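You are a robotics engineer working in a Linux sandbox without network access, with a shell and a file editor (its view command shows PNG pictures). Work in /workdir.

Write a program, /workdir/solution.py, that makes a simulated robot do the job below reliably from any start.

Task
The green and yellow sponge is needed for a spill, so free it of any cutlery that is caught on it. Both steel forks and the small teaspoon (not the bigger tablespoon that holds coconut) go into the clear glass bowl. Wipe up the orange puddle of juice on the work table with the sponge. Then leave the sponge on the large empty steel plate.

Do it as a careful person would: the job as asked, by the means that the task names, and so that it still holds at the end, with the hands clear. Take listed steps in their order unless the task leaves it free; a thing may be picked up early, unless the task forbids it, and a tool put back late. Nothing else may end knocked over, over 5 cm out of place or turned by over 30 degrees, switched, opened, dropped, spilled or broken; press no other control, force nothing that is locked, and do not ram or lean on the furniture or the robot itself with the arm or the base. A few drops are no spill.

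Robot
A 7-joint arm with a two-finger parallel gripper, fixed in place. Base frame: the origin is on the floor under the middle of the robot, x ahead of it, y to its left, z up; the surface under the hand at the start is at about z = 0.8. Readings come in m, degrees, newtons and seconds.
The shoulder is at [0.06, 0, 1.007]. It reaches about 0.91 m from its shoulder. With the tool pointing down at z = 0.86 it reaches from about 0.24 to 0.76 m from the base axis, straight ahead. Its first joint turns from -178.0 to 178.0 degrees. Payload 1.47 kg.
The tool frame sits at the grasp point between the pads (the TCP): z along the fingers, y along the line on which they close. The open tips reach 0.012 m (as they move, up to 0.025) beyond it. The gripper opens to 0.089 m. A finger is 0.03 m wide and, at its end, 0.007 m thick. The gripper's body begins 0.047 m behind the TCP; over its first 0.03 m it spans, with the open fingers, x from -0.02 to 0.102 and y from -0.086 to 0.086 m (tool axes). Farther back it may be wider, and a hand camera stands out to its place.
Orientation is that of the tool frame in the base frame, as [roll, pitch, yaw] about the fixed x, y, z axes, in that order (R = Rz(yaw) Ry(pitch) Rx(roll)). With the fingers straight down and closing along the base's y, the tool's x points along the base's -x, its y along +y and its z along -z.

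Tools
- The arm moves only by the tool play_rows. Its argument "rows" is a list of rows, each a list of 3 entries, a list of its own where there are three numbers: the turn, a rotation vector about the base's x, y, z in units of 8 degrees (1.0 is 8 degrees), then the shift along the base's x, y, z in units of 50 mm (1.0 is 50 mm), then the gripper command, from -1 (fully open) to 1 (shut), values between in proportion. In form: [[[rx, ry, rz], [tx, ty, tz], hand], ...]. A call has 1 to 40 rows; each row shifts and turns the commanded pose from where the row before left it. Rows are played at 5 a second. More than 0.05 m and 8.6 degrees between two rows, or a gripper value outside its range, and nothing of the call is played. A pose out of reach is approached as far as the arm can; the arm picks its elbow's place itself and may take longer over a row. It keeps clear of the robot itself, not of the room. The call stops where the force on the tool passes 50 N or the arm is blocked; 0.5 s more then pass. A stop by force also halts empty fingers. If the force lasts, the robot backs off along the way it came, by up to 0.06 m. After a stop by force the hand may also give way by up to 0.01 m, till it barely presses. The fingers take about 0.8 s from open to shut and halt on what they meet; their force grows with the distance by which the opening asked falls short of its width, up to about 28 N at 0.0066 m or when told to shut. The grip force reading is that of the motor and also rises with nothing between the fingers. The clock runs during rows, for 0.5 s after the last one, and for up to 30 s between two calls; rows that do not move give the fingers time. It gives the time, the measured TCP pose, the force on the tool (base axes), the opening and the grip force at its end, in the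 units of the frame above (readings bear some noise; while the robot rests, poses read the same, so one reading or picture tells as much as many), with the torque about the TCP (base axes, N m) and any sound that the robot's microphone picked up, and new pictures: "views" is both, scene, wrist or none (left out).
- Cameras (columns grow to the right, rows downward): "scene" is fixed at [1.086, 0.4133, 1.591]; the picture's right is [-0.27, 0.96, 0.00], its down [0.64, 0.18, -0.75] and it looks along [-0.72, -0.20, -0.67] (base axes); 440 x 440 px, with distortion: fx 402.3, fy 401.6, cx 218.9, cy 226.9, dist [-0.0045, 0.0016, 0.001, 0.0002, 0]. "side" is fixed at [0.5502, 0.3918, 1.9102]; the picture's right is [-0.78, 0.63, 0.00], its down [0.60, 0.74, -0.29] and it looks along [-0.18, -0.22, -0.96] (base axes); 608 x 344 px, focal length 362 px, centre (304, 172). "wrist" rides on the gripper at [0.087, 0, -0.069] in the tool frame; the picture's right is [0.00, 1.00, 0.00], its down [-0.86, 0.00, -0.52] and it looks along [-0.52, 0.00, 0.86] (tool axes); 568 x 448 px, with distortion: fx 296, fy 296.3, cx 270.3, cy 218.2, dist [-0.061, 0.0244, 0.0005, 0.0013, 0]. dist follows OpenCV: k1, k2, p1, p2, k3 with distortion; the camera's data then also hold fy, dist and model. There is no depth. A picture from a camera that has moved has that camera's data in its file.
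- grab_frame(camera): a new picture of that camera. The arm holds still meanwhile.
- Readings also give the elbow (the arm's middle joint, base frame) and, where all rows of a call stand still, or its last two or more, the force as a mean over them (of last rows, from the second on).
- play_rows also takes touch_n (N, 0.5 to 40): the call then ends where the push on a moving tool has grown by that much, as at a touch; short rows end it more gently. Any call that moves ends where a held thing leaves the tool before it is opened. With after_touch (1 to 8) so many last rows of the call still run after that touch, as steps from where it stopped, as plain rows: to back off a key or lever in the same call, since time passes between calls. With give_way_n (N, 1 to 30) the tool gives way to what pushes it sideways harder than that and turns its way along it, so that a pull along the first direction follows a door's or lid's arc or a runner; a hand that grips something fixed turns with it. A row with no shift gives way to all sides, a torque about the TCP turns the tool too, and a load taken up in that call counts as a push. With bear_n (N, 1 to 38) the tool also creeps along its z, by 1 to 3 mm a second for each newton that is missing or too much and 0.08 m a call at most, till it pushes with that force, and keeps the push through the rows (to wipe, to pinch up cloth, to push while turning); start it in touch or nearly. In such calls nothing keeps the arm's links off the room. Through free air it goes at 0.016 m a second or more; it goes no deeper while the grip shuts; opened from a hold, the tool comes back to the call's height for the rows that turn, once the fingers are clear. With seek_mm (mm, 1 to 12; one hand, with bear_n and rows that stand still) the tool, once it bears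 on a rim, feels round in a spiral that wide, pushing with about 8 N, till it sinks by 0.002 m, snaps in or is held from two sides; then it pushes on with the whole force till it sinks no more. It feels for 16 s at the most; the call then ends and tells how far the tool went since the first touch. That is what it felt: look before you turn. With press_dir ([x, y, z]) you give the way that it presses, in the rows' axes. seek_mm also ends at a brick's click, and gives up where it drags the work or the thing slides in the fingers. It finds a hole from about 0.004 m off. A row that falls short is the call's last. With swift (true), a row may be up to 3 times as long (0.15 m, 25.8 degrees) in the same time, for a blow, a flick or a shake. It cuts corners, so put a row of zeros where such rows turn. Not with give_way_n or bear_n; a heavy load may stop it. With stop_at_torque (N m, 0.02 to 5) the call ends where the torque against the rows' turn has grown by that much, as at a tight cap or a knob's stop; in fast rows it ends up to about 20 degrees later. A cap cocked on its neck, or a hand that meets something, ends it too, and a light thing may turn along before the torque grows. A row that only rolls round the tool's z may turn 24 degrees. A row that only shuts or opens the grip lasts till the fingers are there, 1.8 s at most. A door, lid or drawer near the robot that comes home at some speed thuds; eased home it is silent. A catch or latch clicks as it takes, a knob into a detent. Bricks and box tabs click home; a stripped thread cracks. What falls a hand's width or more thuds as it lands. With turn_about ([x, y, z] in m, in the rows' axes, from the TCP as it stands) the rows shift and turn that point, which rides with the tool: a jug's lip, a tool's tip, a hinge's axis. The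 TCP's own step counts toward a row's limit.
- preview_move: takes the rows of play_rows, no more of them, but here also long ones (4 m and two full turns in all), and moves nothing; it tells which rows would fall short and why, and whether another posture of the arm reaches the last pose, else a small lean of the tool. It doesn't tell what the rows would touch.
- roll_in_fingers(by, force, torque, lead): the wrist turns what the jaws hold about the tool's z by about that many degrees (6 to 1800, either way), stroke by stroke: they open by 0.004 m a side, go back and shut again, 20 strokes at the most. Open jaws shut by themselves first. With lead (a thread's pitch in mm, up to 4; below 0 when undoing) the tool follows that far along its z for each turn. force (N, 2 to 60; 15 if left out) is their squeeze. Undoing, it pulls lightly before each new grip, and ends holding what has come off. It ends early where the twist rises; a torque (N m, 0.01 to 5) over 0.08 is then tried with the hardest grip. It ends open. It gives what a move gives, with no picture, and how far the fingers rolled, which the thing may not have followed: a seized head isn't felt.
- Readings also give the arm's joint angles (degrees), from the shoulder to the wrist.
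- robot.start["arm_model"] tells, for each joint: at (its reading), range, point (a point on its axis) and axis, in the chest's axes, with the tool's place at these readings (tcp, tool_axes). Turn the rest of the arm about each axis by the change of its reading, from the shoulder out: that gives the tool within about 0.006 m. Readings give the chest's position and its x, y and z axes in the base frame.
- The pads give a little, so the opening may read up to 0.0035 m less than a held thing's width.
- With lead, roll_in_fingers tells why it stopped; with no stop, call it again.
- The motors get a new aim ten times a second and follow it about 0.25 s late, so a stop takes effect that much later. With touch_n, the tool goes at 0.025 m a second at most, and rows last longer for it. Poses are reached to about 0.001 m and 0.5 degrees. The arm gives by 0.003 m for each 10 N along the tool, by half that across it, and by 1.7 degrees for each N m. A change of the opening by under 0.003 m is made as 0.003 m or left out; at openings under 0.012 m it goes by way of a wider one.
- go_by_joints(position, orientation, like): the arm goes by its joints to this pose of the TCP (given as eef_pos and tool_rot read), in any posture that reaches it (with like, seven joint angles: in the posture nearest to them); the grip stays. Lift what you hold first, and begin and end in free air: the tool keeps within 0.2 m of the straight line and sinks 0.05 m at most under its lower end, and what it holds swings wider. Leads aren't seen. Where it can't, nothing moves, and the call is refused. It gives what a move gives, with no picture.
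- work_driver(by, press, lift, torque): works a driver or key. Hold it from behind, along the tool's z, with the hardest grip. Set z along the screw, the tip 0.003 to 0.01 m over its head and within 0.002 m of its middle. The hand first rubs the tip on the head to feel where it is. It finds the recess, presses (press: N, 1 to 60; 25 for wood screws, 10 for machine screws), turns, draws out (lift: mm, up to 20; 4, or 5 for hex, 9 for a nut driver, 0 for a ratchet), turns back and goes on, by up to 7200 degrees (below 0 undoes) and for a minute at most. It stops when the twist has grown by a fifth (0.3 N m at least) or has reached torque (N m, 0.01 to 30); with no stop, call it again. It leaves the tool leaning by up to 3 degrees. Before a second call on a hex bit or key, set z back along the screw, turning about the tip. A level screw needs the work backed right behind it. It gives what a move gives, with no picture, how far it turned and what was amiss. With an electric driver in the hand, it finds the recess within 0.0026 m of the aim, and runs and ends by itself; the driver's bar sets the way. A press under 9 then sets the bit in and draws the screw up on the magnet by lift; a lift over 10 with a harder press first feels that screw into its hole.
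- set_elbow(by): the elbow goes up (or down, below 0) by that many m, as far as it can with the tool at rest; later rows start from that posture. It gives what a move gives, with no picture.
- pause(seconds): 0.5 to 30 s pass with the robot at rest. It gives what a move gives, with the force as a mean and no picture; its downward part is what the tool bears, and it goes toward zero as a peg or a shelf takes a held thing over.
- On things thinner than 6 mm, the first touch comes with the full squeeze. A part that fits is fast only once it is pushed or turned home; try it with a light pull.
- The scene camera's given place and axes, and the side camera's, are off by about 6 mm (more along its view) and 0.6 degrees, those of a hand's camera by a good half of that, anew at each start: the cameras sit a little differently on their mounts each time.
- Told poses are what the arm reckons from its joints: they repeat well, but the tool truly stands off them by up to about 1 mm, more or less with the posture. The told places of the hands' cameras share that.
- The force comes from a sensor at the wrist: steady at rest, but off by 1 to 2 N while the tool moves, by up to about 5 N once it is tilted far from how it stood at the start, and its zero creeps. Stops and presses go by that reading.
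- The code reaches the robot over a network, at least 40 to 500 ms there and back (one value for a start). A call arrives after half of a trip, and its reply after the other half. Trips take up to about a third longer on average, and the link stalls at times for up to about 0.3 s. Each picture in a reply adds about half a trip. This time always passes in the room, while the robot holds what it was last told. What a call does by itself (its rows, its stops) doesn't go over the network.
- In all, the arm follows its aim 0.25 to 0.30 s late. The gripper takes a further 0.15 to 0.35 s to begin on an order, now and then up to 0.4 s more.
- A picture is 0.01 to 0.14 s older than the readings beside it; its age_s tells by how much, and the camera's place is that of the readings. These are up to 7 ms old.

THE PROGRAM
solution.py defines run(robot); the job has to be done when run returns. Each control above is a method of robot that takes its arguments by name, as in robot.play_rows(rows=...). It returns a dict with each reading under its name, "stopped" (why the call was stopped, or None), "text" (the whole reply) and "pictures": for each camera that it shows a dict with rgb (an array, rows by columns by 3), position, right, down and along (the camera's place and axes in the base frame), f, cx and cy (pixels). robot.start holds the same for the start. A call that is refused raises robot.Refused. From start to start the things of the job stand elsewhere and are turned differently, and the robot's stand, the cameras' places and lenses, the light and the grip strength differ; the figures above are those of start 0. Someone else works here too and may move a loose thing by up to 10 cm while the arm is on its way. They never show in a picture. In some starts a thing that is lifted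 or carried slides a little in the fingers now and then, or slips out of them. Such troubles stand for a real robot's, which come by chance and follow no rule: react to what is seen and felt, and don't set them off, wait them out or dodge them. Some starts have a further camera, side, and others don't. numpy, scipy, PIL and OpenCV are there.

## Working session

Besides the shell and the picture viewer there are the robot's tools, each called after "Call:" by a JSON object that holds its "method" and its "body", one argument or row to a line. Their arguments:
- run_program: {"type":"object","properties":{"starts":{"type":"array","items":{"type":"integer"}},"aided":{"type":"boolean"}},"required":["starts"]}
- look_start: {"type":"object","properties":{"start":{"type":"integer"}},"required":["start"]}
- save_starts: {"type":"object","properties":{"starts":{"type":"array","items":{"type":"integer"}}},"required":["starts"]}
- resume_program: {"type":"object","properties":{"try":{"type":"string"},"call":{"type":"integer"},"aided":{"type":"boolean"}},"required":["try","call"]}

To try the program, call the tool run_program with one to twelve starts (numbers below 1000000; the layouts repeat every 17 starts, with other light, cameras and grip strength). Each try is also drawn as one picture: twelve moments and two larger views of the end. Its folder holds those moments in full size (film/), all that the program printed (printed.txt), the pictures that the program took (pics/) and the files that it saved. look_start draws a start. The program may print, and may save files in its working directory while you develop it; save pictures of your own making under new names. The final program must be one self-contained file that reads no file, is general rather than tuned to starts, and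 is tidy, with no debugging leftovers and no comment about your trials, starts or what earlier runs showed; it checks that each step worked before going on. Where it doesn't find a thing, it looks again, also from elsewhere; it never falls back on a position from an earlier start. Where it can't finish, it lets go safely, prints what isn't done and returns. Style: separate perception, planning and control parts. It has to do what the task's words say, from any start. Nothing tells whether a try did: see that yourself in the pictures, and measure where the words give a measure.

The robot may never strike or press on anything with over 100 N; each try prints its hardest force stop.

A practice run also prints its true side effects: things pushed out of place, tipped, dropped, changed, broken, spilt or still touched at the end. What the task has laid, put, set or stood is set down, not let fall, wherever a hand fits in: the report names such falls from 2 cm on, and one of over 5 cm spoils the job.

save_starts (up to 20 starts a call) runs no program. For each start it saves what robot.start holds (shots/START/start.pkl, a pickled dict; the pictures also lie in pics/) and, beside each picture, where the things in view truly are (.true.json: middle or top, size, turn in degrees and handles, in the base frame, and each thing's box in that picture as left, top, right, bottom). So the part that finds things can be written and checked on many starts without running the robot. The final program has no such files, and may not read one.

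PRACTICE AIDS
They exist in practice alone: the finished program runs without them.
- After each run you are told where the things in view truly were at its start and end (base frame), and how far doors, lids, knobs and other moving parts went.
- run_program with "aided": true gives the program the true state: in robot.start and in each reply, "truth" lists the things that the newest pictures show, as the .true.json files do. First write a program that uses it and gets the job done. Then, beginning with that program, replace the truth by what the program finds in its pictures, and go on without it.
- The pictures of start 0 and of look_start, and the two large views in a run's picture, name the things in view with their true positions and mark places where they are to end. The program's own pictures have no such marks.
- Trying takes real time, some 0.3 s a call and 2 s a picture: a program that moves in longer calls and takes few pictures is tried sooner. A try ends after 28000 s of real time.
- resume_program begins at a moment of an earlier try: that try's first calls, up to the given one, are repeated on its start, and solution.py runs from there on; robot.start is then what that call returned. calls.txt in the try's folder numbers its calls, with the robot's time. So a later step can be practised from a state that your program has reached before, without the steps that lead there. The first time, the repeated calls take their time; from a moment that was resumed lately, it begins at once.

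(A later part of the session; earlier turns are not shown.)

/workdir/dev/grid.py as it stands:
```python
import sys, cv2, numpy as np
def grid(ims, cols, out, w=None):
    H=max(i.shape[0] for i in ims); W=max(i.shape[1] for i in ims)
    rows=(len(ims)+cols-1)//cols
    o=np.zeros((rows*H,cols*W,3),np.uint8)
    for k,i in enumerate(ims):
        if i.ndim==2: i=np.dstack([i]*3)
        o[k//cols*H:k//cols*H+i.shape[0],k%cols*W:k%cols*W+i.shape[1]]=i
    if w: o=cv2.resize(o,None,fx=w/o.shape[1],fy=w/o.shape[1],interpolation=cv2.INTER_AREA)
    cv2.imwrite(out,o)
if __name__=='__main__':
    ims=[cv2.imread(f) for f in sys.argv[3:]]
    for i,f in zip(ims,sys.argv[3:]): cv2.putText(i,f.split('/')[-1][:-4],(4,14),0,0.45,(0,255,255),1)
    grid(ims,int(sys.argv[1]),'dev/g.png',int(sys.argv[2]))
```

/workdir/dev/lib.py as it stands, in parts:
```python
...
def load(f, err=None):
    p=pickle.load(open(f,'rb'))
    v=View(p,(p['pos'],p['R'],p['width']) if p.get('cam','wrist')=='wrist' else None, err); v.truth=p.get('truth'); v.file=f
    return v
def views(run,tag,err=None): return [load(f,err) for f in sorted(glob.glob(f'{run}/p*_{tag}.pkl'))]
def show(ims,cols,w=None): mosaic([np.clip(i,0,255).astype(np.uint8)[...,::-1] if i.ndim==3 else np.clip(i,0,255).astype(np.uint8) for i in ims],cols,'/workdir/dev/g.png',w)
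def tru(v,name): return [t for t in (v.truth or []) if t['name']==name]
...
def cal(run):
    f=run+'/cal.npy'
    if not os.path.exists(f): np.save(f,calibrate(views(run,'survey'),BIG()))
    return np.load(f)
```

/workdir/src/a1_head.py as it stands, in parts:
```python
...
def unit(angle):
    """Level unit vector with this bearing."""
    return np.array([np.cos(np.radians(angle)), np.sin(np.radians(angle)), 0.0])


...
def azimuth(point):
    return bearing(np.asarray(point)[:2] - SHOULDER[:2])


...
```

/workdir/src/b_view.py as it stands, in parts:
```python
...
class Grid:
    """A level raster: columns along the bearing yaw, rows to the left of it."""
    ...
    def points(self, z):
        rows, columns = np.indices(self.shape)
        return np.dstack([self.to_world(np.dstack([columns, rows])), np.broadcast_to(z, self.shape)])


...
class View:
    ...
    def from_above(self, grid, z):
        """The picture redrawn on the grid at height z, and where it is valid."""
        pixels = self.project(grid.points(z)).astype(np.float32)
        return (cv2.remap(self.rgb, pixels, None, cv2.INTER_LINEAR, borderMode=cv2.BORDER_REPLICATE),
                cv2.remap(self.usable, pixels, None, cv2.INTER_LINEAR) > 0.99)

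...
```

```bash
cd /workdir; ls; ls src dev; cat src/a1_head.py src/a2_models.py
```

```text
dev
pics
runs
shots
solution.py
src
start0
dev:
aided.py
base.py
cam.py
exp1.py
exp2.py
exp3.py
exp4.py
g.png
grid.py
lib.py
m0.png
m1.png
m2.png
m3.png
m4.png
m5.png
mont.py
t1.py
t2.py
t3.py

src:
a1_head.py
a2_models.py
b_view.py
c_edges.py
"""Clear the cutlery into the glass bowl, wipe up the juice, put the sponge on the steel plate.

Parts: models of the hand and the things, perception (pictures to places), planning (places to
hand poses), control (hand poses to robot calls) and the job that ties them together.
Lengths are in metres, angles in degrees, places in the base frame.
"""
import itertools
from dataclasses import dataclass, replace

import cv2
import numpy as np
from scipy import ndimage, optimize
from scipy.spatial.transform import Rotation

# ======================================================================================
# Geometry and models
# ======================================================================================

UP = np.array([0.0, 0.0, 1.0])
SHOULDER = np.array([0.06, 0.0, 1.007])
TABLE_Z = 0.8
FULLY_OPEN = 0.089
TOOL_DOWN = np.diag([1.0, -1.0, -1.0])


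def unit(angle):
    """Level unit vector with this bearing."""
    return np.array([np.cos(np.radians(angle)), np.sin(np.radians(angle)), 0.0])


def wrap(angle, period=360.0):
    return (angle + period / 2) % period - period / 2


def bearing(vector):
    return float(np.degrees(np.arctan2(vector[1], vector[0])))


def azimuth(point):
    return bearing(np.asarray(point)[:2] - SHOULDER[:2])


def apart(a, b):
    """Level distance between points."""
    return np.linalg.norm(np.asarray(a)[..., :2] - np.asarray(b)[..., :2], axis=-1)


def at_height(point, z):
    return np.array([point[0], point[1], z])


def attitude(heading, pitch=0.0, roll=0.0):
    """Tool axes: camera side toward heading, raised by pitch, then leaned about the heading."""
    return Rotation.from_euler("ZXY", [heading, roll, -pitch], degrees=True).as_matrix() @ TOOL_DOWN


def tip_reach(width):
    """How far the finger tips stand beyond the TCP at this opening."""
    return float(np.interp(width, [0.012, 0.025, 0.04, 0.06, FULLY_OPEN], [0.0253, 0.0252, 0.0243, 0.0213, 0.0125]))


def finger_corners(width, side):
    """Corners of one finger with its links, in the tool frame."""
    tiers = [(0.0, 0.008), (0.016, 0.008), (0.018, 0.013), (0.039, 0.013), (0.06, 0.031), (0.068, 0.048)]
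    return [np.array([(x, side * (width / 2 + y), tip_reach(width) - back)
                      for x in (-0.015, 0.015) for y in (0.0, thick)]) for back, thick in tiers]


@dataclass(frozen=True)
class Outline:
    """Edge marks of a thing; each row: along, across, height, bearing of the edge's normal, weight."""
    marks: np.ndarray

    def turned_over(self):
        marks = self.marks.copy()
        marks[:, 2] = marks[:, 2].max() - marks[:, 2]
        return Outline(marks)


def cutlery_outline(profile, tines=()):
    """Outline from rows of (along, half width, height) in mm, the handle's end first."""
    along, half, height = np.array(profile, float).T / 1000
    steps = np.concatenate([[0], np.cumsum(np.hypot(np.diff(along), np.diff(half)))])
    marks = []
    for step in np.arange(0.008, steps[-1] - 0.002, 0.008):
        s, w, h = (np.interp(step + np.array([-0.002, 0, 0.002]), steps, values) for values in (along, half, height))
        slope = bearing([s[2] - s[0], w[2] - w[0]])
        marks += [(s[1], side * w[1], h[1], side * (90 + slope), 1.0) for side in (-1, 1)]
    marks += [(s / 1000, t / 1000, h / 1000, 90.0, 0.6) for s, h in tines for t in (-8.9, -4.7, -2.1, 2.1, 4.7, 8.9)]
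    marks.append((along[0], 0.0, height[0], 0.0, 2.0))
    for beyond in (0.009, 0.016):
        marks += [(along[0] - beyond, side * half[1], height[0], 90.0, -1.0) for side in (-1, 1)]
    return Outline(np.array(marks))


def ring_outline(*rings):
    """Outline from circles given as (radius, height, weight)."""
    return Outline(np.array([(*(radius * unit(angle)[:2]), height, angle, weight)
                             for radius, height, weight in rings for angle in range(0, 360, 10)]))


@dataclass(frozen=True)
class Kind:
    """A kind of cutlery, and how it comes to rest in the bowl."""
    name: str
    outline: Outline
    length: float
    rest_radius: float = 0.0    # of its middle, from the bowl's axis
    rest_height: float = 0.0    # of its middle, over the table
    rest_slope: float = 0.0


SPOON_PROFILE = np.array([(-70, 0, 2), (-67, 4.2, 2), (-50, 4.2, 2), (-25, 3.3, 6), (0, 2.4, 10), (25, 2, 11),
                          (31, 9, 10), (39, 13.5, 9), (48, 14.5, 9), (57, 12.5, 9), (65, 7.5, 9), (70, 0, 9)])
FORK_PROFILE = np.array([(-97.5, 0, 2), (-94, 5.3, 2), (-70, 5.3, 2), (-50, 4.8, 4.5), (-25, 3.8, 8), (0, 2.7, 11),
                         (11, 2.5, 12), (19, 4.5, 12), (28, 9.5, 10), (36, 11.5, 8), (46, 11.7, 4), (58, 11.5, 2),
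                         (70, 11.5, 4), (85, 11.5, 12), (97.5, 11.5, 21)])
FORK = Kind("fork", cutlery_outline(FORK_PROFILE, tines=[(56, 2), (70, 4), (85, 12)]), 0.195, 0.031, 0.064, 33.0)
TEASPOON = Kind("teaspoon", cutlery_outline(SPOON_PROFILE), 0.14, 0.019, 0.036, 25.0)
TABLESPOON = Kind("tablespoon", cutlery_outline(SPOON_PROFILE * 1.42), 0.2)

BOWL_RADIUS, BOWL_HEIGHT = 0.0965, 0.089
BOWL = ring_outline((0.096, 0.087, 1), (0.093, 0.088, 1), (0.043, 0.002, 1), (0.037, 0.002, 1))
PLATE_RADIUS, PLATE_HEIGHT = 0.104, 0.019
PLATE = ring_outline((PLATE_RADIUS, 0.018, 1))
SPONGE_SIZE = np.array([0.09, 0.06, 0.032])
```

```bash
cd /workdir; cat src/b_view.py src/c_edges.py; cat dev/lib.py
```

```text
# ======================================================================================
# Perception: cameras
# ======================================================================================

class Grid:
    """A level raster: columns along the bearing yaw, rows to the left of it."""

    def __init__(self, centre, size, cell, yaw=0.0):
        self.cell, self.yaw = cell, yaw
        self.axes = np.array([unit(yaw)[:2], unit(yaw + 90)[:2]])
        columns, rows = (int(round(s / cell)) | 1 for s in size)
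        self.shape = (rows, columns)
        self.origin = np.asarray(centre)[:2] - np.array([columns // 2, rows // 2]) * cell @ self.axes

    def to_world(self, cells):
        return self.origin + np.asarray(cells, float) * self.cell @ self.axes

    def to_cells(self, points):
        return (np.asarray(points)[..., :2] - self.origin) @ self.axes.T / self.cell

    def points(self, z):
        rows, columns = np.indices(self.shape)
        return np.dstack([self.to_world(np.dstack([columns, rows])), np.broadcast_to(z, self.shape)])


def sample(image, pixels, outside=0):
    """Interpolated values of an image at (column, row) places of any array shape."""
    pixels = np.asarray(pixels, np.float32)
    flat = pixels.reshape(-1, 2)
    padded = np.zeros((-(-len(flat) // 1024) * 1024, 2), np.float32)
    padded[:len(flat)] = flat
    values = cv2.remap(image, padded.reshape(-1, 1024, 2), None, cv2.INTER_LINEAR, borderValue=(outside,) * 4)
    return values.reshape(len(padded), -1)[:len(flat)].reshape(pixels.shape[:-1] + image.shape[2:])


def blur(image, sigma):
    return cv2.GaussianBlur(image, (0, 0), sigma)


class View:
    """One picture with its camera; for the hand camera, also the tool's pose and opening."""

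    def __init__(self, picture, tool=None, mounting=None):
        self.rgb = np.ascontiguousarray(picture["rgb"], np.float32)
        self.told_place = np.array(picture["position"], float)
        self.told_axes = np.array([picture["right"], picture["down"], picture["along"]], float)
        self.focal = np.array([picture["f"], picture.get("fy", picture["f"])], float)
        self.centre = np.array([picture["cx"], picture["cy"]], float)
        self.lens = np.array(picture.get("dist", np.zeros(5)), float)
        self.tool = tool
        self.remount(np.zeros(6) if mounting is None else mounting)
        self.mask_hand()

    def remount(self, error):
        """Correct the camera by its mounting error: a shift and a small turn in its own axes."""
        self.place = self.told_place + error[:3] @ self.told_axes
        self.axes = Rotation.from_rotvec(error[3:]).as_matrix().T @ self.told_axes

    def mask_hand(self):
        """Mark the pixels that show the room and not the fingers."""
        hand = np.zeros(self.rgb.shape[:2], np.uint8)
        if self.tool is not None:
            place, axes, width = self.tool
            for side in (-1, 1):
                tiers = [self.project(place + corners @ axes.T) for corners in finger_corners(width, side)]
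                for lower, upper in zip(tiers, tiers[1:]):
                    cv2.fillConvexPoly(hand, cv2.convexHull(np.vstack([lower, upper]).astype(np.int32)), 1)
            hand[int(0.92 * len(hand)):] = 1
        self.usable = 1 - cv2.dilate(hand, np.ones((15, 15), np.uint8)).astype(np.float32)
        self.usable[:2] = self.usable[-2:] = self.usable[:, :2] = self.usable[:, -2:] = 0

    def project(self, points):
        local = (np.asarray(points, float) - self.place) @ self.axes.T
        depth = np.maximum(local[..., 2], 1e-3)
        x, y = np.clip(local[..., 0] / depth, -1.8, 1.8), np.clip(local[..., 1] / depth, -1.8, 1.8)
        k1, k2, p1, p2, k3 = self.lens
        r2 = x * x + y * y
        gain = 1 + r2 * (k1 + r2 * (k2 + r2 * k3))
        bent = [x * gain + 2 * p1 * x * y + p2 * (r2 + 2 * x * x), y * gain + p1 * (r2 + 2 * y * y) + 2 * p2 * x * y]
        return np.stack(bent, -1) * self.focal + self.centre

    def rays(self, pixels):
        """Directions through these pixels, in the camera's axes."""
        matrix = np.array([[self.focal[0], 0, self.centre[0]], [0, self.focal[1], self.centre[1]], [0, 0, 1]])
        flat = cv2.undistortPoints(np.asarray(pixels, float).reshape(-1, 1, 2), matrix, self.lens).reshape(-1, 2)
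        return np.column_stack([flat, np.ones(len(flat))])

    def meet(self, rays, z):
        """Where these rays meet the level plane at height z."""
        directions = rays @ self.axes
        return self.place + directions * (z - self.place[2]) / np.minimum(directions[:, 2:], -1e-3)

    def from_above(self, grid, z):
        """The picture redrawn on the grid at height z, and where it is valid."""
        pixels = self.project(grid.points(z)).astype(np.float32)
        return (cv2.remap(self.rgb, pixels, None, cv2.INTER_LINEAR, borderMode=cv2.BORDER_REPLICATE),
                cv2.remap(self.usable, pixels, None, cv2.INTER_LINEAR) > 0.99)

    def sees(self, points):
        return sample(self.usable, self.project(points)) > 0.99


def grain(rgb, fine=0.8, coarse=4.0):
    """The fine texture of a picture, free of slow changes of light."""
    grey = rgb.mean(2)
    return blur(grey, fine) - blur(grey, coarse)


def table_matches(first, second, grid, half=12, search=9):
    """Rays of two views that meet the same bits of wood grain."""
    (a, a_valid), (b, b_valid) = first, second
    reach = half + search
    shared = cv2.erode((a_valid & b_valid).astype(np.uint8), np.ones((2 * reach + 1,) * 2, np.uint8),
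                       borderValue=0)
    pairs = []
    for row, column in np.argwhere(shared[::20, ::20]) * 20:
        fit = cv2.matchTemplate(b[row - reach:row + reach + 1, column - reach:column + reach + 1],
                                a[row - half:row + half + 1, column - half:column + half + 1], cv2.TM_CCOEFF_NORMED)
        _, best, _, (u, v) = cv2.minMaxLoc(fit)
        if best > 0.7 and 0 < u < 2 * search and 0 < v < 2 * search:
            du = 0.5 * (fit[v, u + 1] - fit[v, u - 1]) / max(2 * best - fit[v, u + 1] - fit[v, u - 1], 1e-6)
            dv = 0.5 * (fit[v + 1, u] - fit[v - 1, u]) / max(2 * best - fit[v + 1, u] - fit[v - 1, u], 1e-6)
            pairs.append([(column, row), (column + u - search + du, row + v - search + dv)])
    return grid.to_world(np.reshape(pairs, (-1, 2, 2)))


def calibrate(views, grid):
    """Mounting error of the hand camera, such that all views agree about the table's grain."""
    maps = [(grain(rgb), valid) for rgb, valid in (view.from_above(grid, TABLE_Z) for view in views)]
    ties = []
    for i, j in itertools.combinations(range(len(views)), 2):
        pairs = table_matches(maps[i], maps[j], grid)
        if len(pairs) >= 8:
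            points = np.dstack([pairs, np.full((len(pairs), 2), TABLE_Z)])
            ties.append([(view, view.rays(view.project(points[:, k]))) for k, view in enumerate((views[i], views[j]))])
    spread = np.array([0.003] * 3 + [0.006] * 3)

    def misfit(scaled):
        for view in views:
            view.remount(scaled * spread)
        gaps = [(a.meet(a_rays, TABLE_Z) - b.meet(b_rays, TABLE_Z))[:, :2].ravel() for (a, a_rays), (b, b_rays) in ties]
        return np.concatenate([gap / 0.001 for gap in gaps] + [scaled])

    error = optimize.least_squares(misfit, np.zeros(6), loss="soft_l1").x * spread
    for view in views:
        view.remount(error)
        view.mask_hand()
    return error


# ======================================================================================
# Perception: things known by their outline
# ======================================================================================

EDGE_DIRECTIONS = 12
OPPONENT_COLOURS = np.array([[1 / 3, 1 / 3, 1 / 3], [1.0, 0.0, -1.0], [-0.7, 1.4, -0.7]], np.float32)


def edge_strength(rgb, cell):
    """For each direction, how much an edge across it stands out from its surroundings (about 0 to 1)."""
    colours = blur(rgb @ OPPONENT_COLOURS.T, 0.6)
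    dx, dy = (cv2.Sobel(colours, cv2.CV_32F, *order, ksize=1) for order in ((1, 0), (0, 1)))
    offsets = np.moveaxis(np.indices((13, 13))[::-1] - 6, 0, -1)
    length = min(0.003 / cell, 3.0)
    layers = []
    for k in range(EDGE_DIRECTIONS):
        normal, tangent = (unit(180 * k / EDGE_DIRECTIONS + turn)[:2] for turn in (0, 90))
        streak = np.exp(-0.5 * ((offsets @ normal / 0.5) ** 2 + (offsets @ tangent / length) ** 2))
        step = cv2.filter2D(cv2.addWeighted(dx, normal[0], dy, normal[1], 0), -1, streak / streak.sum())
        size = np.sqrt(cv2.transform(step * step, np.ones((1, 3))))
        span = int(0.04 / cell) | 1
        usual = cv2.blur(size, (span, span)) + 2
        layers.append((size - usual) / (size + usual))
    return 2 * np.array(layers)


class Edges:
    """Edges of several views on one grid, for any height."""
    LEVEL = 0.004

    def __init__(self, views, grid):
        self.views, self.grid, self.levels = views, grid, {}

    def at(self, z):
        level = round((z - TABLE_Z) / self.LEVEL)
        if level not in self.levels:
            self.levels[level] = self._fuse(TABLE_Z + level * self.LEVEL)
        return self.levels[level]

    def _fuse(self, z):
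        total = np.zeros((EDGE_DIRECTIONS, *self.grid.shape), np.float32)
        weights = np.zeros(self.grid.shape, np.float32)
        points = self.grid.points(z)
        for view in self.views:
            rgb, valid = view.from_above(self.grid, z)
            if valid.any():
                x, y, width, height = cv2.boundingRect(valid.astype(np.uint8))
                part = np.s_[y:y + height, x:x + width]
                steepness = (view.place[2] - z) / np.linalg.norm(points[part] - view.place, axis=2)
                weight = (valid[part] * steepness ** 4).astype(np.float32)
                total[(slice(None), *part)] += weight * edge_strength(rgb[part], self.grid.cell)
                weights[part] += weight
        return total / np.maximum(weights, 1e-6)

    def fit(self, outline, base, yaw):
        """How well the outline fits, for each cell as its middle, on a support at height base."""
        rows, columns = self.grid.shape
        score = np.zeros((rows, columns), np.float32)
        turn = yaw - self.grid.yaw
        shifts = np.rint(outline.marks[:, :2] @ np.array([unit(turn)[:2], unit(turn + 90)[:2]]) / self.grid.cell)
        for (du, dv), (_, _, height, normal, weight) in zip(shifts.astype(int), outline.marks):
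            if abs(du) < columns and abs(dv) < rows:
                layer = self.at(base + height)[round((normal + turn) * EDGE_DIRECTIONS / 180) % EDGE_DIRECTIONS]
                target = score[max(-dv, 0):rows - max(dv, 0), max(-du, 0):columns - max(du, 0)]
                cv2.scaleAdd(layer[max(dv, 0):rows + min(dv, 0), max(du, 0):columns + min(du, 0)], weight, target, target)
        return score / np.maximum(outline.marks[:, 4], 0).sum()

    def search(self, outline, base, yaws=(0.0,), count=1, spacing=0.03, allowed=None):
        """The best (score, place, yaw) of an outline, at most one within each spacing."""
        best = np.full(self.grid.shape, -1, np.float32)
        best_yaw = np.zeros(self.grid.shape, np.float32)
        for yaw in yaws:
            score = self.fit(outline, base, yaw)
            best_yaw[score > best] = yaw
            np.maximum(best, score, best)
        if allowed is not None:
            best[~allowed] = -1
        found = []
        for _ in range(count):
            _, score, _, cell = cv2.minMaxLoc(best)
            found.append((score, at_height(self.grid.to_world(cell), base), float(best_yaw[cell[::-1]])))
            cv2.circle(best, cell, int(spacing / self.grid.cell), -1, -1)
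        return found

import sys, glob, pickle, time, os
sys.path.insert(0,'/workdir/dev')
from grid import grid as mosaic
src=''.join(open(f).read() for f in sorted(glob.glob('/workdir/src/*.py')))
exec(compile(src,'SRC','exec'))
def load(f, err=None):
    p=pickle.load(open(f,'rb'))
    v=View(p,(p['pos'],p['R'],p['width']) if p.get('cam','wrist')=='wrist' else None, err); v.truth=p.get('truth'); v.file=f
    return v
def views(run,tag,err=None): return [load(f,err) for f in sorted(glob.glob(f'{run}/p*_{tag}.pkl'))]
def show(ims,cols,w=None): mosaic([np.clip(i,0,255).astype(np.uint8)[...,::-1] if i.ndim==3 else np.clip(i,0,255).astype(np.uint8) for i in ims],cols,'/workdir/dev/g.png',w)
def tru(v,name): return [t for t in (v.truth or []) if t['name']==name]
BIG=lambda: Grid((0.4,0.15),(1.1,1.7),0.002)
def cal(run):
    f=run+'/cal.npy'
    if not os.path.exists(f): np.save(f,calibrate(views(run,'survey'),BIG()))
    return np.load(f)
```

```bash
cd /workdir; cat dev/aided.py; cat dev/t3.py
```

```text
import numpy as np, pickle
from scipy.spatial.transform import Rotation as Rot
SH = np.array([0.06, 0, 0]); UP = np.array([0, 0, 1.0])
def unit(d): return np.array([np.cos(np.radians(d)), np.sin(np.radians(d)), 0])
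def wrap(a): return (a + 180) % 360 - 180
def azim(p): return np.degrees(np.arctan2(p[1], p[0] - 0.06))
FLIP = np.diag([1., -1., -1.])
def att(h, p=0.0, r=0.0): return Rot.from_euler('ZYX', [h, -p, r], degrees=True).as_matrix() @ FLIP
LOG = open('log.txt', 'w')
def log(*a): print(*a, file=LOG, flush=True)
class Arm:
    def __init__(s, robot):
        s.robot = robot; s.last = robot.start; s.hand = -1.0; s.n = 0; s.known = {}
    @property
    def pos(s): return np.array(s.last['eef_pos'], float)
    @property
    def R(s): return Rot.from_euler('xyz', s.last['tool_rot'], degrees=True).as_matrix()
    def angles(s):
        h, p, r = Rot.from_matrix(s.R @ FLIP).as_euler('ZYX', degrees=True)
        g = azim(s.pos) - s.last['joint angles'][6]
        return np.array([g + wrap(h - g), -p, r])
    def show(s, tag=''):
        r = s.last
        log(tag, 't', r['t'], r['eef_pos'], s.angles().round(), 'F', r['wrist_force'], 'T', r['wrist_torque'], 'w', r['width'], r['grip_force'], (r['stopped'] or '')[:70], [l for l in r['text'].split('\n') if 'ound' in l or 'heard' in l])
    def play(s, rows, **kw):
        for i in range(0, len(rows), 40):
            s.last = s.robot.play_rows(rows=rows[i:i+40], **kw)
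            if s.last['stopped']:
                if 'touch_n' not in kw or 'changed by' not in s.last['stopped']: s.show('STOP'); log(s.last['stopped'])
                break
        return s.last
    def move(s, pos, ang=None, step=0.04, turn=7.0, **kw):
        d = np.array(pos) - s.pos; a0 = s.angles()
        a1 = a0 if ang is None else np.array([azim(pos) + wrap(ang[0] - azim(pos)), ang[1], 0])
        n = int(max(1, np.ceil(np.linalg.norm(d)/step), np.ceil(np.linalg.norm(a1-a0)/turn)))
        Rs = [att(*(a0 + (a1-a0)*k/n)) for k in range(n+1)]
        return s.play([[(Rot.from_matrix(b @ a.T).as_rotvec(degrees=True)/8).tolist(), (d/n/0.05).tolist(), s.hand] for a, b in zip(Rs, Rs[1:])], **kw)
    def grip(s, width):
        s.hand = float(np.clip(1 - 2*width/0.089, -1, 1))
        return s.play([[[0,0,0],[0,0,0],s.hand]]*2)
    def pic(s, tag='', cam='wrist'):
        r = s.robot.grab_frame(camera=cam)
        s.n += 1
        pickle.dump(dict(r['pictures'][cam], cam=cam, pos=s.pos, R=s.R, width=s.last['width'], truth=r.get('truth')), open(f'p{s.n:03d}_{tag}.pkl', 'wb'))
        s.update(r, tag)
        return r
    def update(s, r, tag):
        T = [t for t in r['truth'] if t['name'] in ('fork', 'teaspoon', 'sponge', 'glass mixing bowl', 'draining plate')]
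        forks = [t for t in T if t['name'] == 'fork']
        for t in T:
            n = t['name']
            if n == 'fork':
                if len(forks) == 2: n += str(int(t is forks[1]))
                elif 'fork0' in s.known: n = min(('fork0', 'fork1'), key=lambda k: np.linalg.norm(np.subtract(s.known[k]['centre'], t['centre'])) if k != s.cur else 0.06)
                else: continue
            if n not in s.known or np.linalg.norm(np.subtract(s.known[n]['centre'], t['centre'])) > 0.0025:
                loc = (s.R.T @ (np.array(t['centre']) - s.pos) * 1000).round()
                log('    ', s.n, tag, n, t['centre'], t.get('yaw'), t.get('tilt'), 'tool', loc, '' if n == s.cur or n not in s.known else 'MOVED from %s' % s.known[n]['centre'])
            s.known[n] = t
    cur = None

def run(robot):
    a = Arm(robot); a.update(robot.start, 'start'); K = a.known
    a0 = azim(K['sponge']['centre'])
    stations = [(a0 + d, r) for d, r in zip((-60, -45, -28, -12, 4, 20, 36, 50), (0.40, 0.56, 0.38, 0.56, 0.38, 0.56, 0.38, 0.54))]
    if azim(a.pos) > a0: stations.reverse()
    a.grip(0.012)
    for i, (az, r) in enumerate(stations):
        p = SH + unit(az)*r + UP*1.17
        if i == 0: a.last = robot.go_by_joints(position=p.tolist(), orientation=Rot.from_matrix(att(az, 31)).as_euler('xyz', degrees=True).tolist(), like=[az, -30, 0, 120, 0, 60, 0])
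        else: a.move(p, (az, 31))
        a.pic('survey')
    def C(n): return np.array(K[n]['centre'])
    def inbowl(n): return np.linalg.norm((C(n) - C('glass mixing bowl'))[:2]) < 0.07
    order = sorted(('fork0', 'fork1'), key=lambda n: -C(n)[2]); order.insert(1, 'teaspoon')
    for n, side in zip(order, (-38, 0, 38)):
        for attempt in range(4):
            if inbowl(n): break
            log('==', n, attempt); a.cur = None
            def gp(): return C(n) - unit(K[n]['yaw'])*0.015, K[n]['yaw'] + 180
            a.move([*a.pos[:2], max(a.pos[2], 1.0)])
            a.grip(0.026)
            for tag, h in (('hover', 0.19), ('near', 0.075)):
                for k in range(3):
                    g, hd = gp()
                    a.move(g + UP*h, (hd, 0)); a.pic(tag)
                    if np.linalg.norm(gp()[0] - g) < 0.004: break
            a.cur = n
            a.move(g + UP*0.028, (hd, 0), step=0.005, touch_n=3); a.pic('low')
            a.move(g + UP*0.005, step=0.001, touch_n=1.5); a.show('touch')
            a.play([[[0,0,0],[0,0,0.0015/0.05],a.hand]])
            a.grip(0); a.show('grip'); a.pic('gripped')
            a.move(a.pos + UP*0.04, step=0.01); a.show('lift'); a.pic('lifted')
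            if a.last['width'] < 0.001: continue
            a.move([*a.pos[:2], 0.98], step=0.025)
            if a.last['width'] < 0.001 or a.last['stopped']: a.pic('lost'); a.pic('lost', 'scene'); continue
            tilt, r0, z0 = (25, 0.034, 0.842) if n == 'teaspoon' else (33, 0.046, 0.872)
            for k in range(3):
                b = C('glass mixing bowl'); hd = azim(b) + side
                p = np.array([b[0], b[1], z0]) + unit(hd)*r0 - att(hd, tilt)[:, 2]*0.017
                a.move([p[0], p[1], 1.0], (hd, tilt), step=0.025); a.show('over'); a.pic('over')
                if np.linalg.norm(C('glass mixing bowl') - b) < 0.004 or a.last['width'] < 0.001: break
            if a.last['width'] < 0.001 or a.last['stopped']: a.pic('lost', 'scene'); continue
            a.move(p + UP*0.03, step=0.005, touch_n=3); a.pic('in')
            a.move(p - UP*0.02, step=0.002, touch_n=2); a.show('touch %.3f' % p[2]); a.pic('placed')
            a.grip(0.022); a.show('open'); a.pic('released')
            a.move(a.pos - a.R[:,2]*0.04, step=0.015); a.move([*a.pos[:2], 1.02]); a.cur = None; a.pic('left')
    for attempt in range(4):
        log('== sponge', attempt); a.cur = None
        a.move([*a.pos[:2], max(a.pos[2], 1.0)]); a.grip(0.089)
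        def gp():
            c = np.array(K['sponge']['corners'])[:, :2]; e = max((c[1]-c[0], c[2]-c[1]), key=np.linalg.norm)
            hd = np.degrees(np.arctan2(e[1], e[0])); az = azim(C('sponge'))
            return C('sponge'), az + (hd - az + 90) % 180 - 90
        for tag, h in (('sphover', 0.19), ('spnear', 0.075)):
            for k in range(3):
                g, hd = gp()
                a.move(g + UP*h, (hd, 0)); a.pic(tag)
                if np.linalg.norm(gp()[0] - g) < 0.004: break
        if attempt == 0:
            e = unit(135 if a0 > 25 else 90); pd = g + e*0.148 + np.cross(UP, e)*0.015
            a.move([*a.pos[:2], 0.95]); look = np.array([pd[0], pd[1], 0.97]) - unit(hd)*0.07; lang = (hd, 12); a.move(look, lang); a.pic('puddle')
            g, hd = gp(); a.move(g + UP*0.075, (hd, 0))
        a.cur = 'sponge'
        a.move([g[0], g[1], 0.834], (hd, 0), step=0.005, touch_n=3)
        a.grip(0.045); a.show('grip'); a.move(a.pos + UP*0.07, step=0.015); a.show('lift'); a.pic('splift')
        if a.last['grip_force'] < 2: continue
        a.move(look, lang, step=0.025); a.pic('puddle')
        if a.last['grip_force'] < 2: continue
        u, v = e, np.cross(UP, e); hd = np.degrees(np.arctan2(e[1], e[0])); hd = azim(pd) + (hd - azim(pd) + 90) % 180 - 90
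        s = pd - u*0.05 - v*0.02
        a.move([s[0], s[1], 0.86], (hd, 0), step=0.025)
        a.move([s[0], s[1], 0.825], step=0.002, touch_n=3); a.show('touch')
        for seg in (u*0.1, v*0.02, -u*0.1, v*0.02, u*0.1):
            m = int(np.ceil(np.linalg.norm(seg)/0.008)); a.play([[[0,0,0], (seg/m/0.05).tolist(), a.hand]]*m, bear_n=5); a.show('wipe')
        a.move(a.pos + UP*0.06, step=0.015); a.move(look, lang, step=0.025); a.pic('wiped')
        if a.last['grip_force'] < 2: continue
        for tag, h in (('plhover', 0.98), ('plnear', 0.89)):
            for k in range(3):
                b = C('draining plate'); hd = azim(b) - 60
                a.move([b[0], b[1], h], (hd, 0), step=0.025); a.pic(tag)
                if np.linalg.norm(C('draining plate') - b) < 0.004: break
        if a.last['grip_force'] < 2: continue
        a.move([b[0], b[1], 0.825], step=0.003, touch_n=2); a.show('touch')
        a.grip(0.08); a.move(a.pos + UP*0.16); a.pic('end')
        break
exec(open('dev/lib.py').read())
def alltruth(vs,name):
    o={}
    for v in vs:
        for t in tru(v,name): o[tuple(t['centre'])]=t
    return list(o.values())
def label(vs,p,yaw):
    b=min([(apart(t['centre'],p),n,t) for n in('fork','teaspoon','tablespoon','glass mixing bowl','draining plate') for t in alltruth(vs,n)],key=lambda x:x[0])
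    return '%s:%dmm/%d'%(b[1][:4],b[0]*1000,wrap(yaw-b[2]['yaw'])) if b[0]<0.05 else '-'
if __name__=='__main__':
  for run in sorted(glob.glob(sys.argv[1])):
    vs=views(run,'survey',cal(run)); t=time.time()
    sp=alltruth(vs,'sponge')[0]['centre']; az=azimuth(sp)
    g=Grid(unit(az)*0.52,(0.8,1.5),0.002,az); E=Edges(vs,g); print(run)
    for n,o in(('bowl',BOWL),('plate',PLATE)):
        print('  ',n,[('%.2f'%s,label(vs,p,0).split('/')[0]) for s,p,y in E.search(o,0.8,count=3)])
    print('  ','fork',[('%.2f'%s,label(vs,p,y)) for s,p,y in E.search(FORK.outline,0.8,np.arange(0,360,3),count=6)])
    E=Edges(vs,Grid(sp,(0.35,0.35),0.0015))
    for k in(FORK,TEASPOON): print('  on',k.name,[('%.2f'%s,label(vs,p,y)) for s,p,y in E.search(k.outline,0.83,np.arange(0,360,3),count=3,spacing=0.015)])
    print('  ',round(time.time()-t,1),'s')
```

```bash
cd /workdir; ls runs; ls runs/007_start9 | tr '\n' ' '; nproc; free -g | head -2; python3 -c "
import pickle
p=pickle.load(open('shots/1/start.pkl','rb'))
print(p.keys()); print(p['text'][:1500])
import json,glob
for t in json.load(open(glob.glob('shots/1/pics/*scene.true.json')[0])) if True else []: print(t if isinstance(t,str) else {k:v for k,v in t.items() if k in('name','centre','size','yaw')})
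"
```

```text
002_start0
003_start0
004_start0
005_start0
006_start4
007_start1
007_start2
007_start3
007_start6
007_start8
007_start9
cal.npy calls.txt film film.png log.txt p001_survey.pkl p002_survey.pkl p003_survey.pkl p004_survey.pkl p005_survey.pkl p006_survey.pkl p007_survey.pkl p008_survey.pkl p009_hover.pkl p010_near.pkl p011_low.pkl p012_gripped.pkl p013_lifted.pkl p014_hover.pkl p015_near.pkl p016_low.pkl p017_gripped.pkl p018_lifted.pkl p019_over.pkl p020_in.pkl p021_placed.pkl p022_released.pkl p023_left.pkl p024_hover.pkl p025_near.pkl p026_low.pkl p027_gripped.pkl p028_lifted.pkl p029_over.pkl p030_in.pkl p031_placed.pkl p032_released.pkl p033_left.pkl p034_hover.pkl p035_near.pkl p036_low.pkl p037_gripped.pkl p038_lifted.pkl p039_over.pkl p040_in.pkl p041_placed.pkl p042_released.pkl p043_left.pkl p044_sphover.pkl p045_spnear.pkl p046_puddle.pkl p047_splift.pkl p048_puddle.pkl p049_wiped.pkl p050_plhover.pkl p051_plnear.pkl p052_end.pkl pics printed.txt solution.py 2
               total        used        free      shared  buff/cache   available
Mem:               3           0           3           0           0           3
dict_keys(['stopped', 'text', 't', 'eef_pos', 'tool_rot', 'wrist_force', 'wrist_torque', 'width', 'grip_force', 'joint angles', 'elbow', 'chest position', 'chest axes', 'pictures', 'arm_model'])
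t: 0.0
eef_pos: [0.1946, 0.4828, 1.1073]
tool_rot: [-180.0, 0.0, 180.0]
wrist_force: [0.0, 0.0, 0.0]
wrist_torque: [0.0, 0.0, 0.0]
width: 0.0888
grip_force: 0.1
joint angles: [73.7, 5.3, 0.7, 87.6, -0.1, 87.1, -105.6]
elbow: [0.0821, 0.0759, 1.2939]
chest position: [0.0001, -0.0, 1.007]
chest axes: [[1.0, 0.0004, 0.0], [-0.0004, 1.0, 0.0], [0.0, 0.0, 1.0]]
time_s
things
```

View /workdir/start0/pics/000_scene.png

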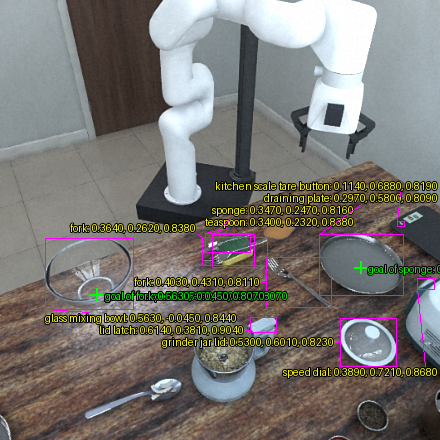

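```bash
cd /workdir; cat > dev/t4.py <<'E'
exec(open('dev/lib.py').read())
def ortho(vs,g,z=0.8):
    best=np.zeros(g.shape); out=np.zeros((*g.shape,3),np.float32); P=g.points(z)
    for v in vs:
        rgb,valid=v.from_above(g,z); w=valid*(v.place[2]-z)/np.linalg.norm(P-v.place,axis=2)
        m=w>best; out[m]=rgb[m]; best[m]=w[m]
    return out
if __name__=='__main__':
    ims=[]
    for run in sorted(glob.glob('runs/007*')):
        vs=views(run,'survey',cal(run))
        sp=[t for v in vs for t in tru(v,'sponge')][0]['centre']; az=azimuth(sp)
        g=Grid(SHOULDER+unit(az)*0.5,(1.5,0.8),0.002,az-90)
        ims.append(ortho(vs,g)[::-1])
    show(ims,2)
E
python3 dev/t4.py
```

```text
(no output)
```

View /workdir/dev/g.png

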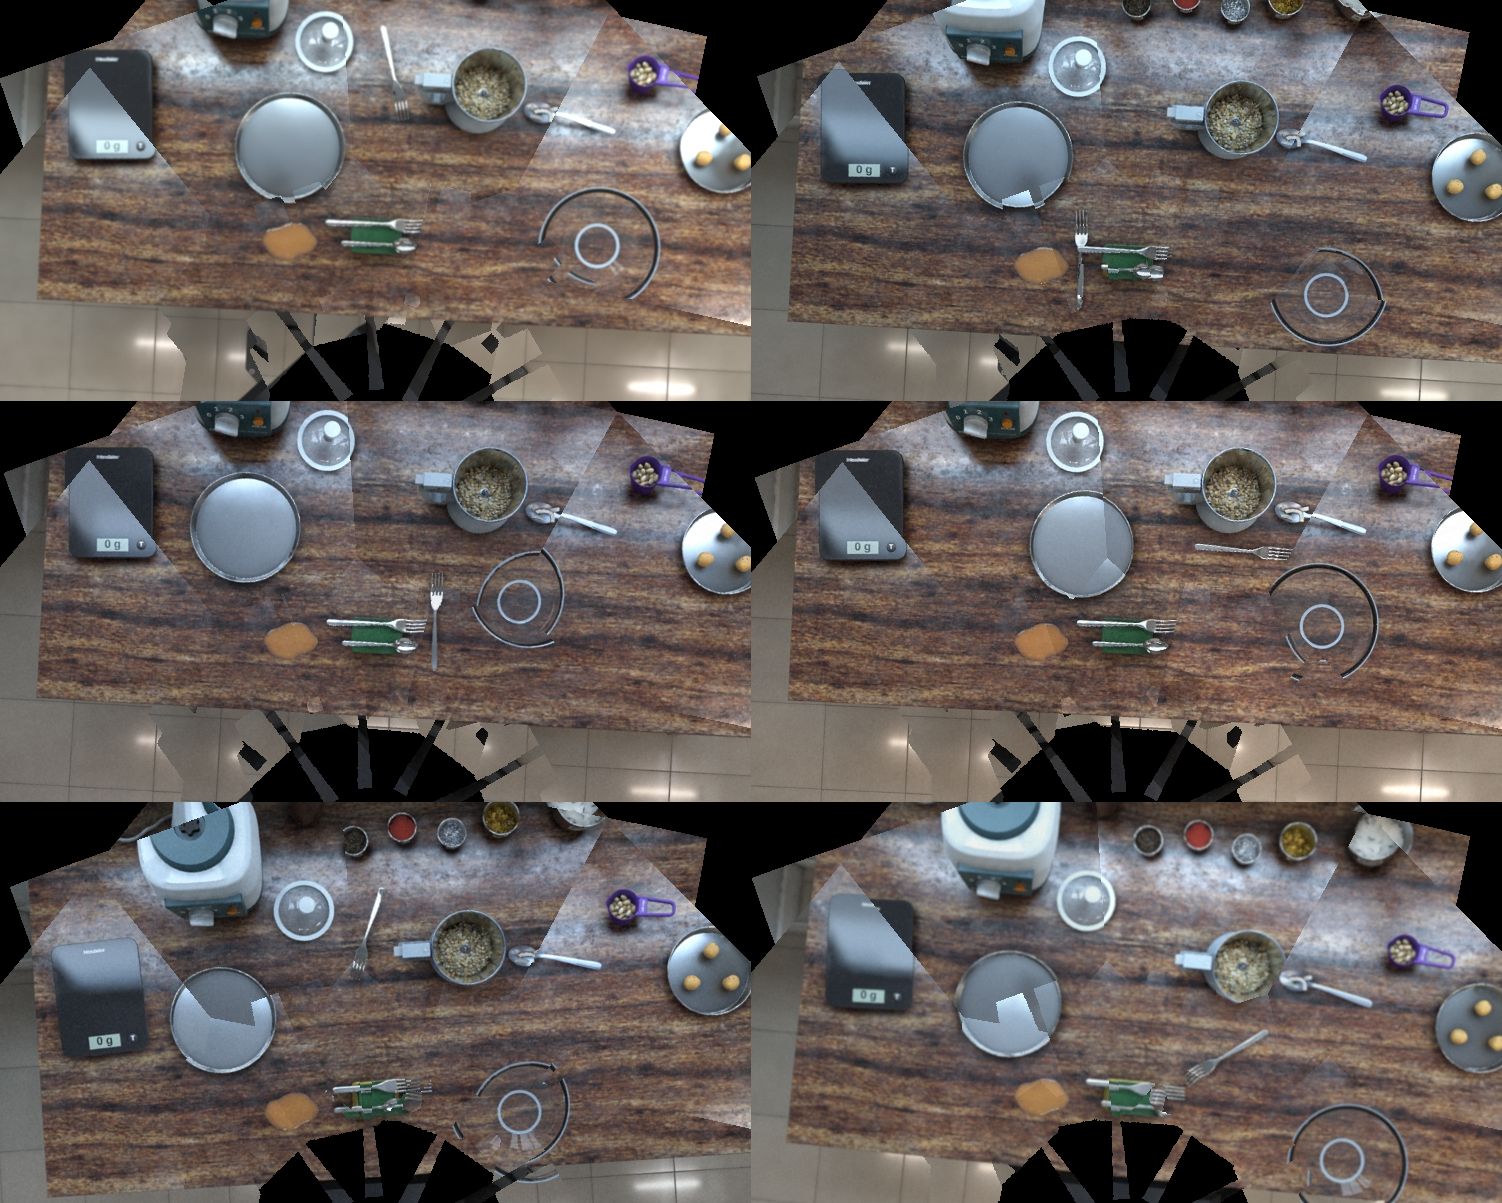

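```bash
cd /workdir; cat > dev/t5.py <<'E'
exec(open('dev/lib.py').read())
ims=[]
for run in sorted(glob.glob('runs/007*')):
    for tag in('sphover','spnear','puddle','wiped','plhover','plnear'):
        v=views(run,tag,cal(run))[-1]; ims.append(v.rgb*(0.6+0.4*v.usable[...,None]))
show(ims[:6]+ims[12:18]+ims[24:36],6,260)
E
python3 dev/t5.py
```

```text
(no output)
```

View /workdir/dev/g.png

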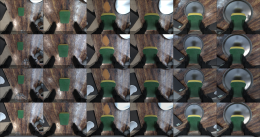

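```bash
cd /workdir; sed -i 's/,6,260)/,6,1700)/' dev/t5.py; python3 dev/t5.py
```

```text
(no output)
```

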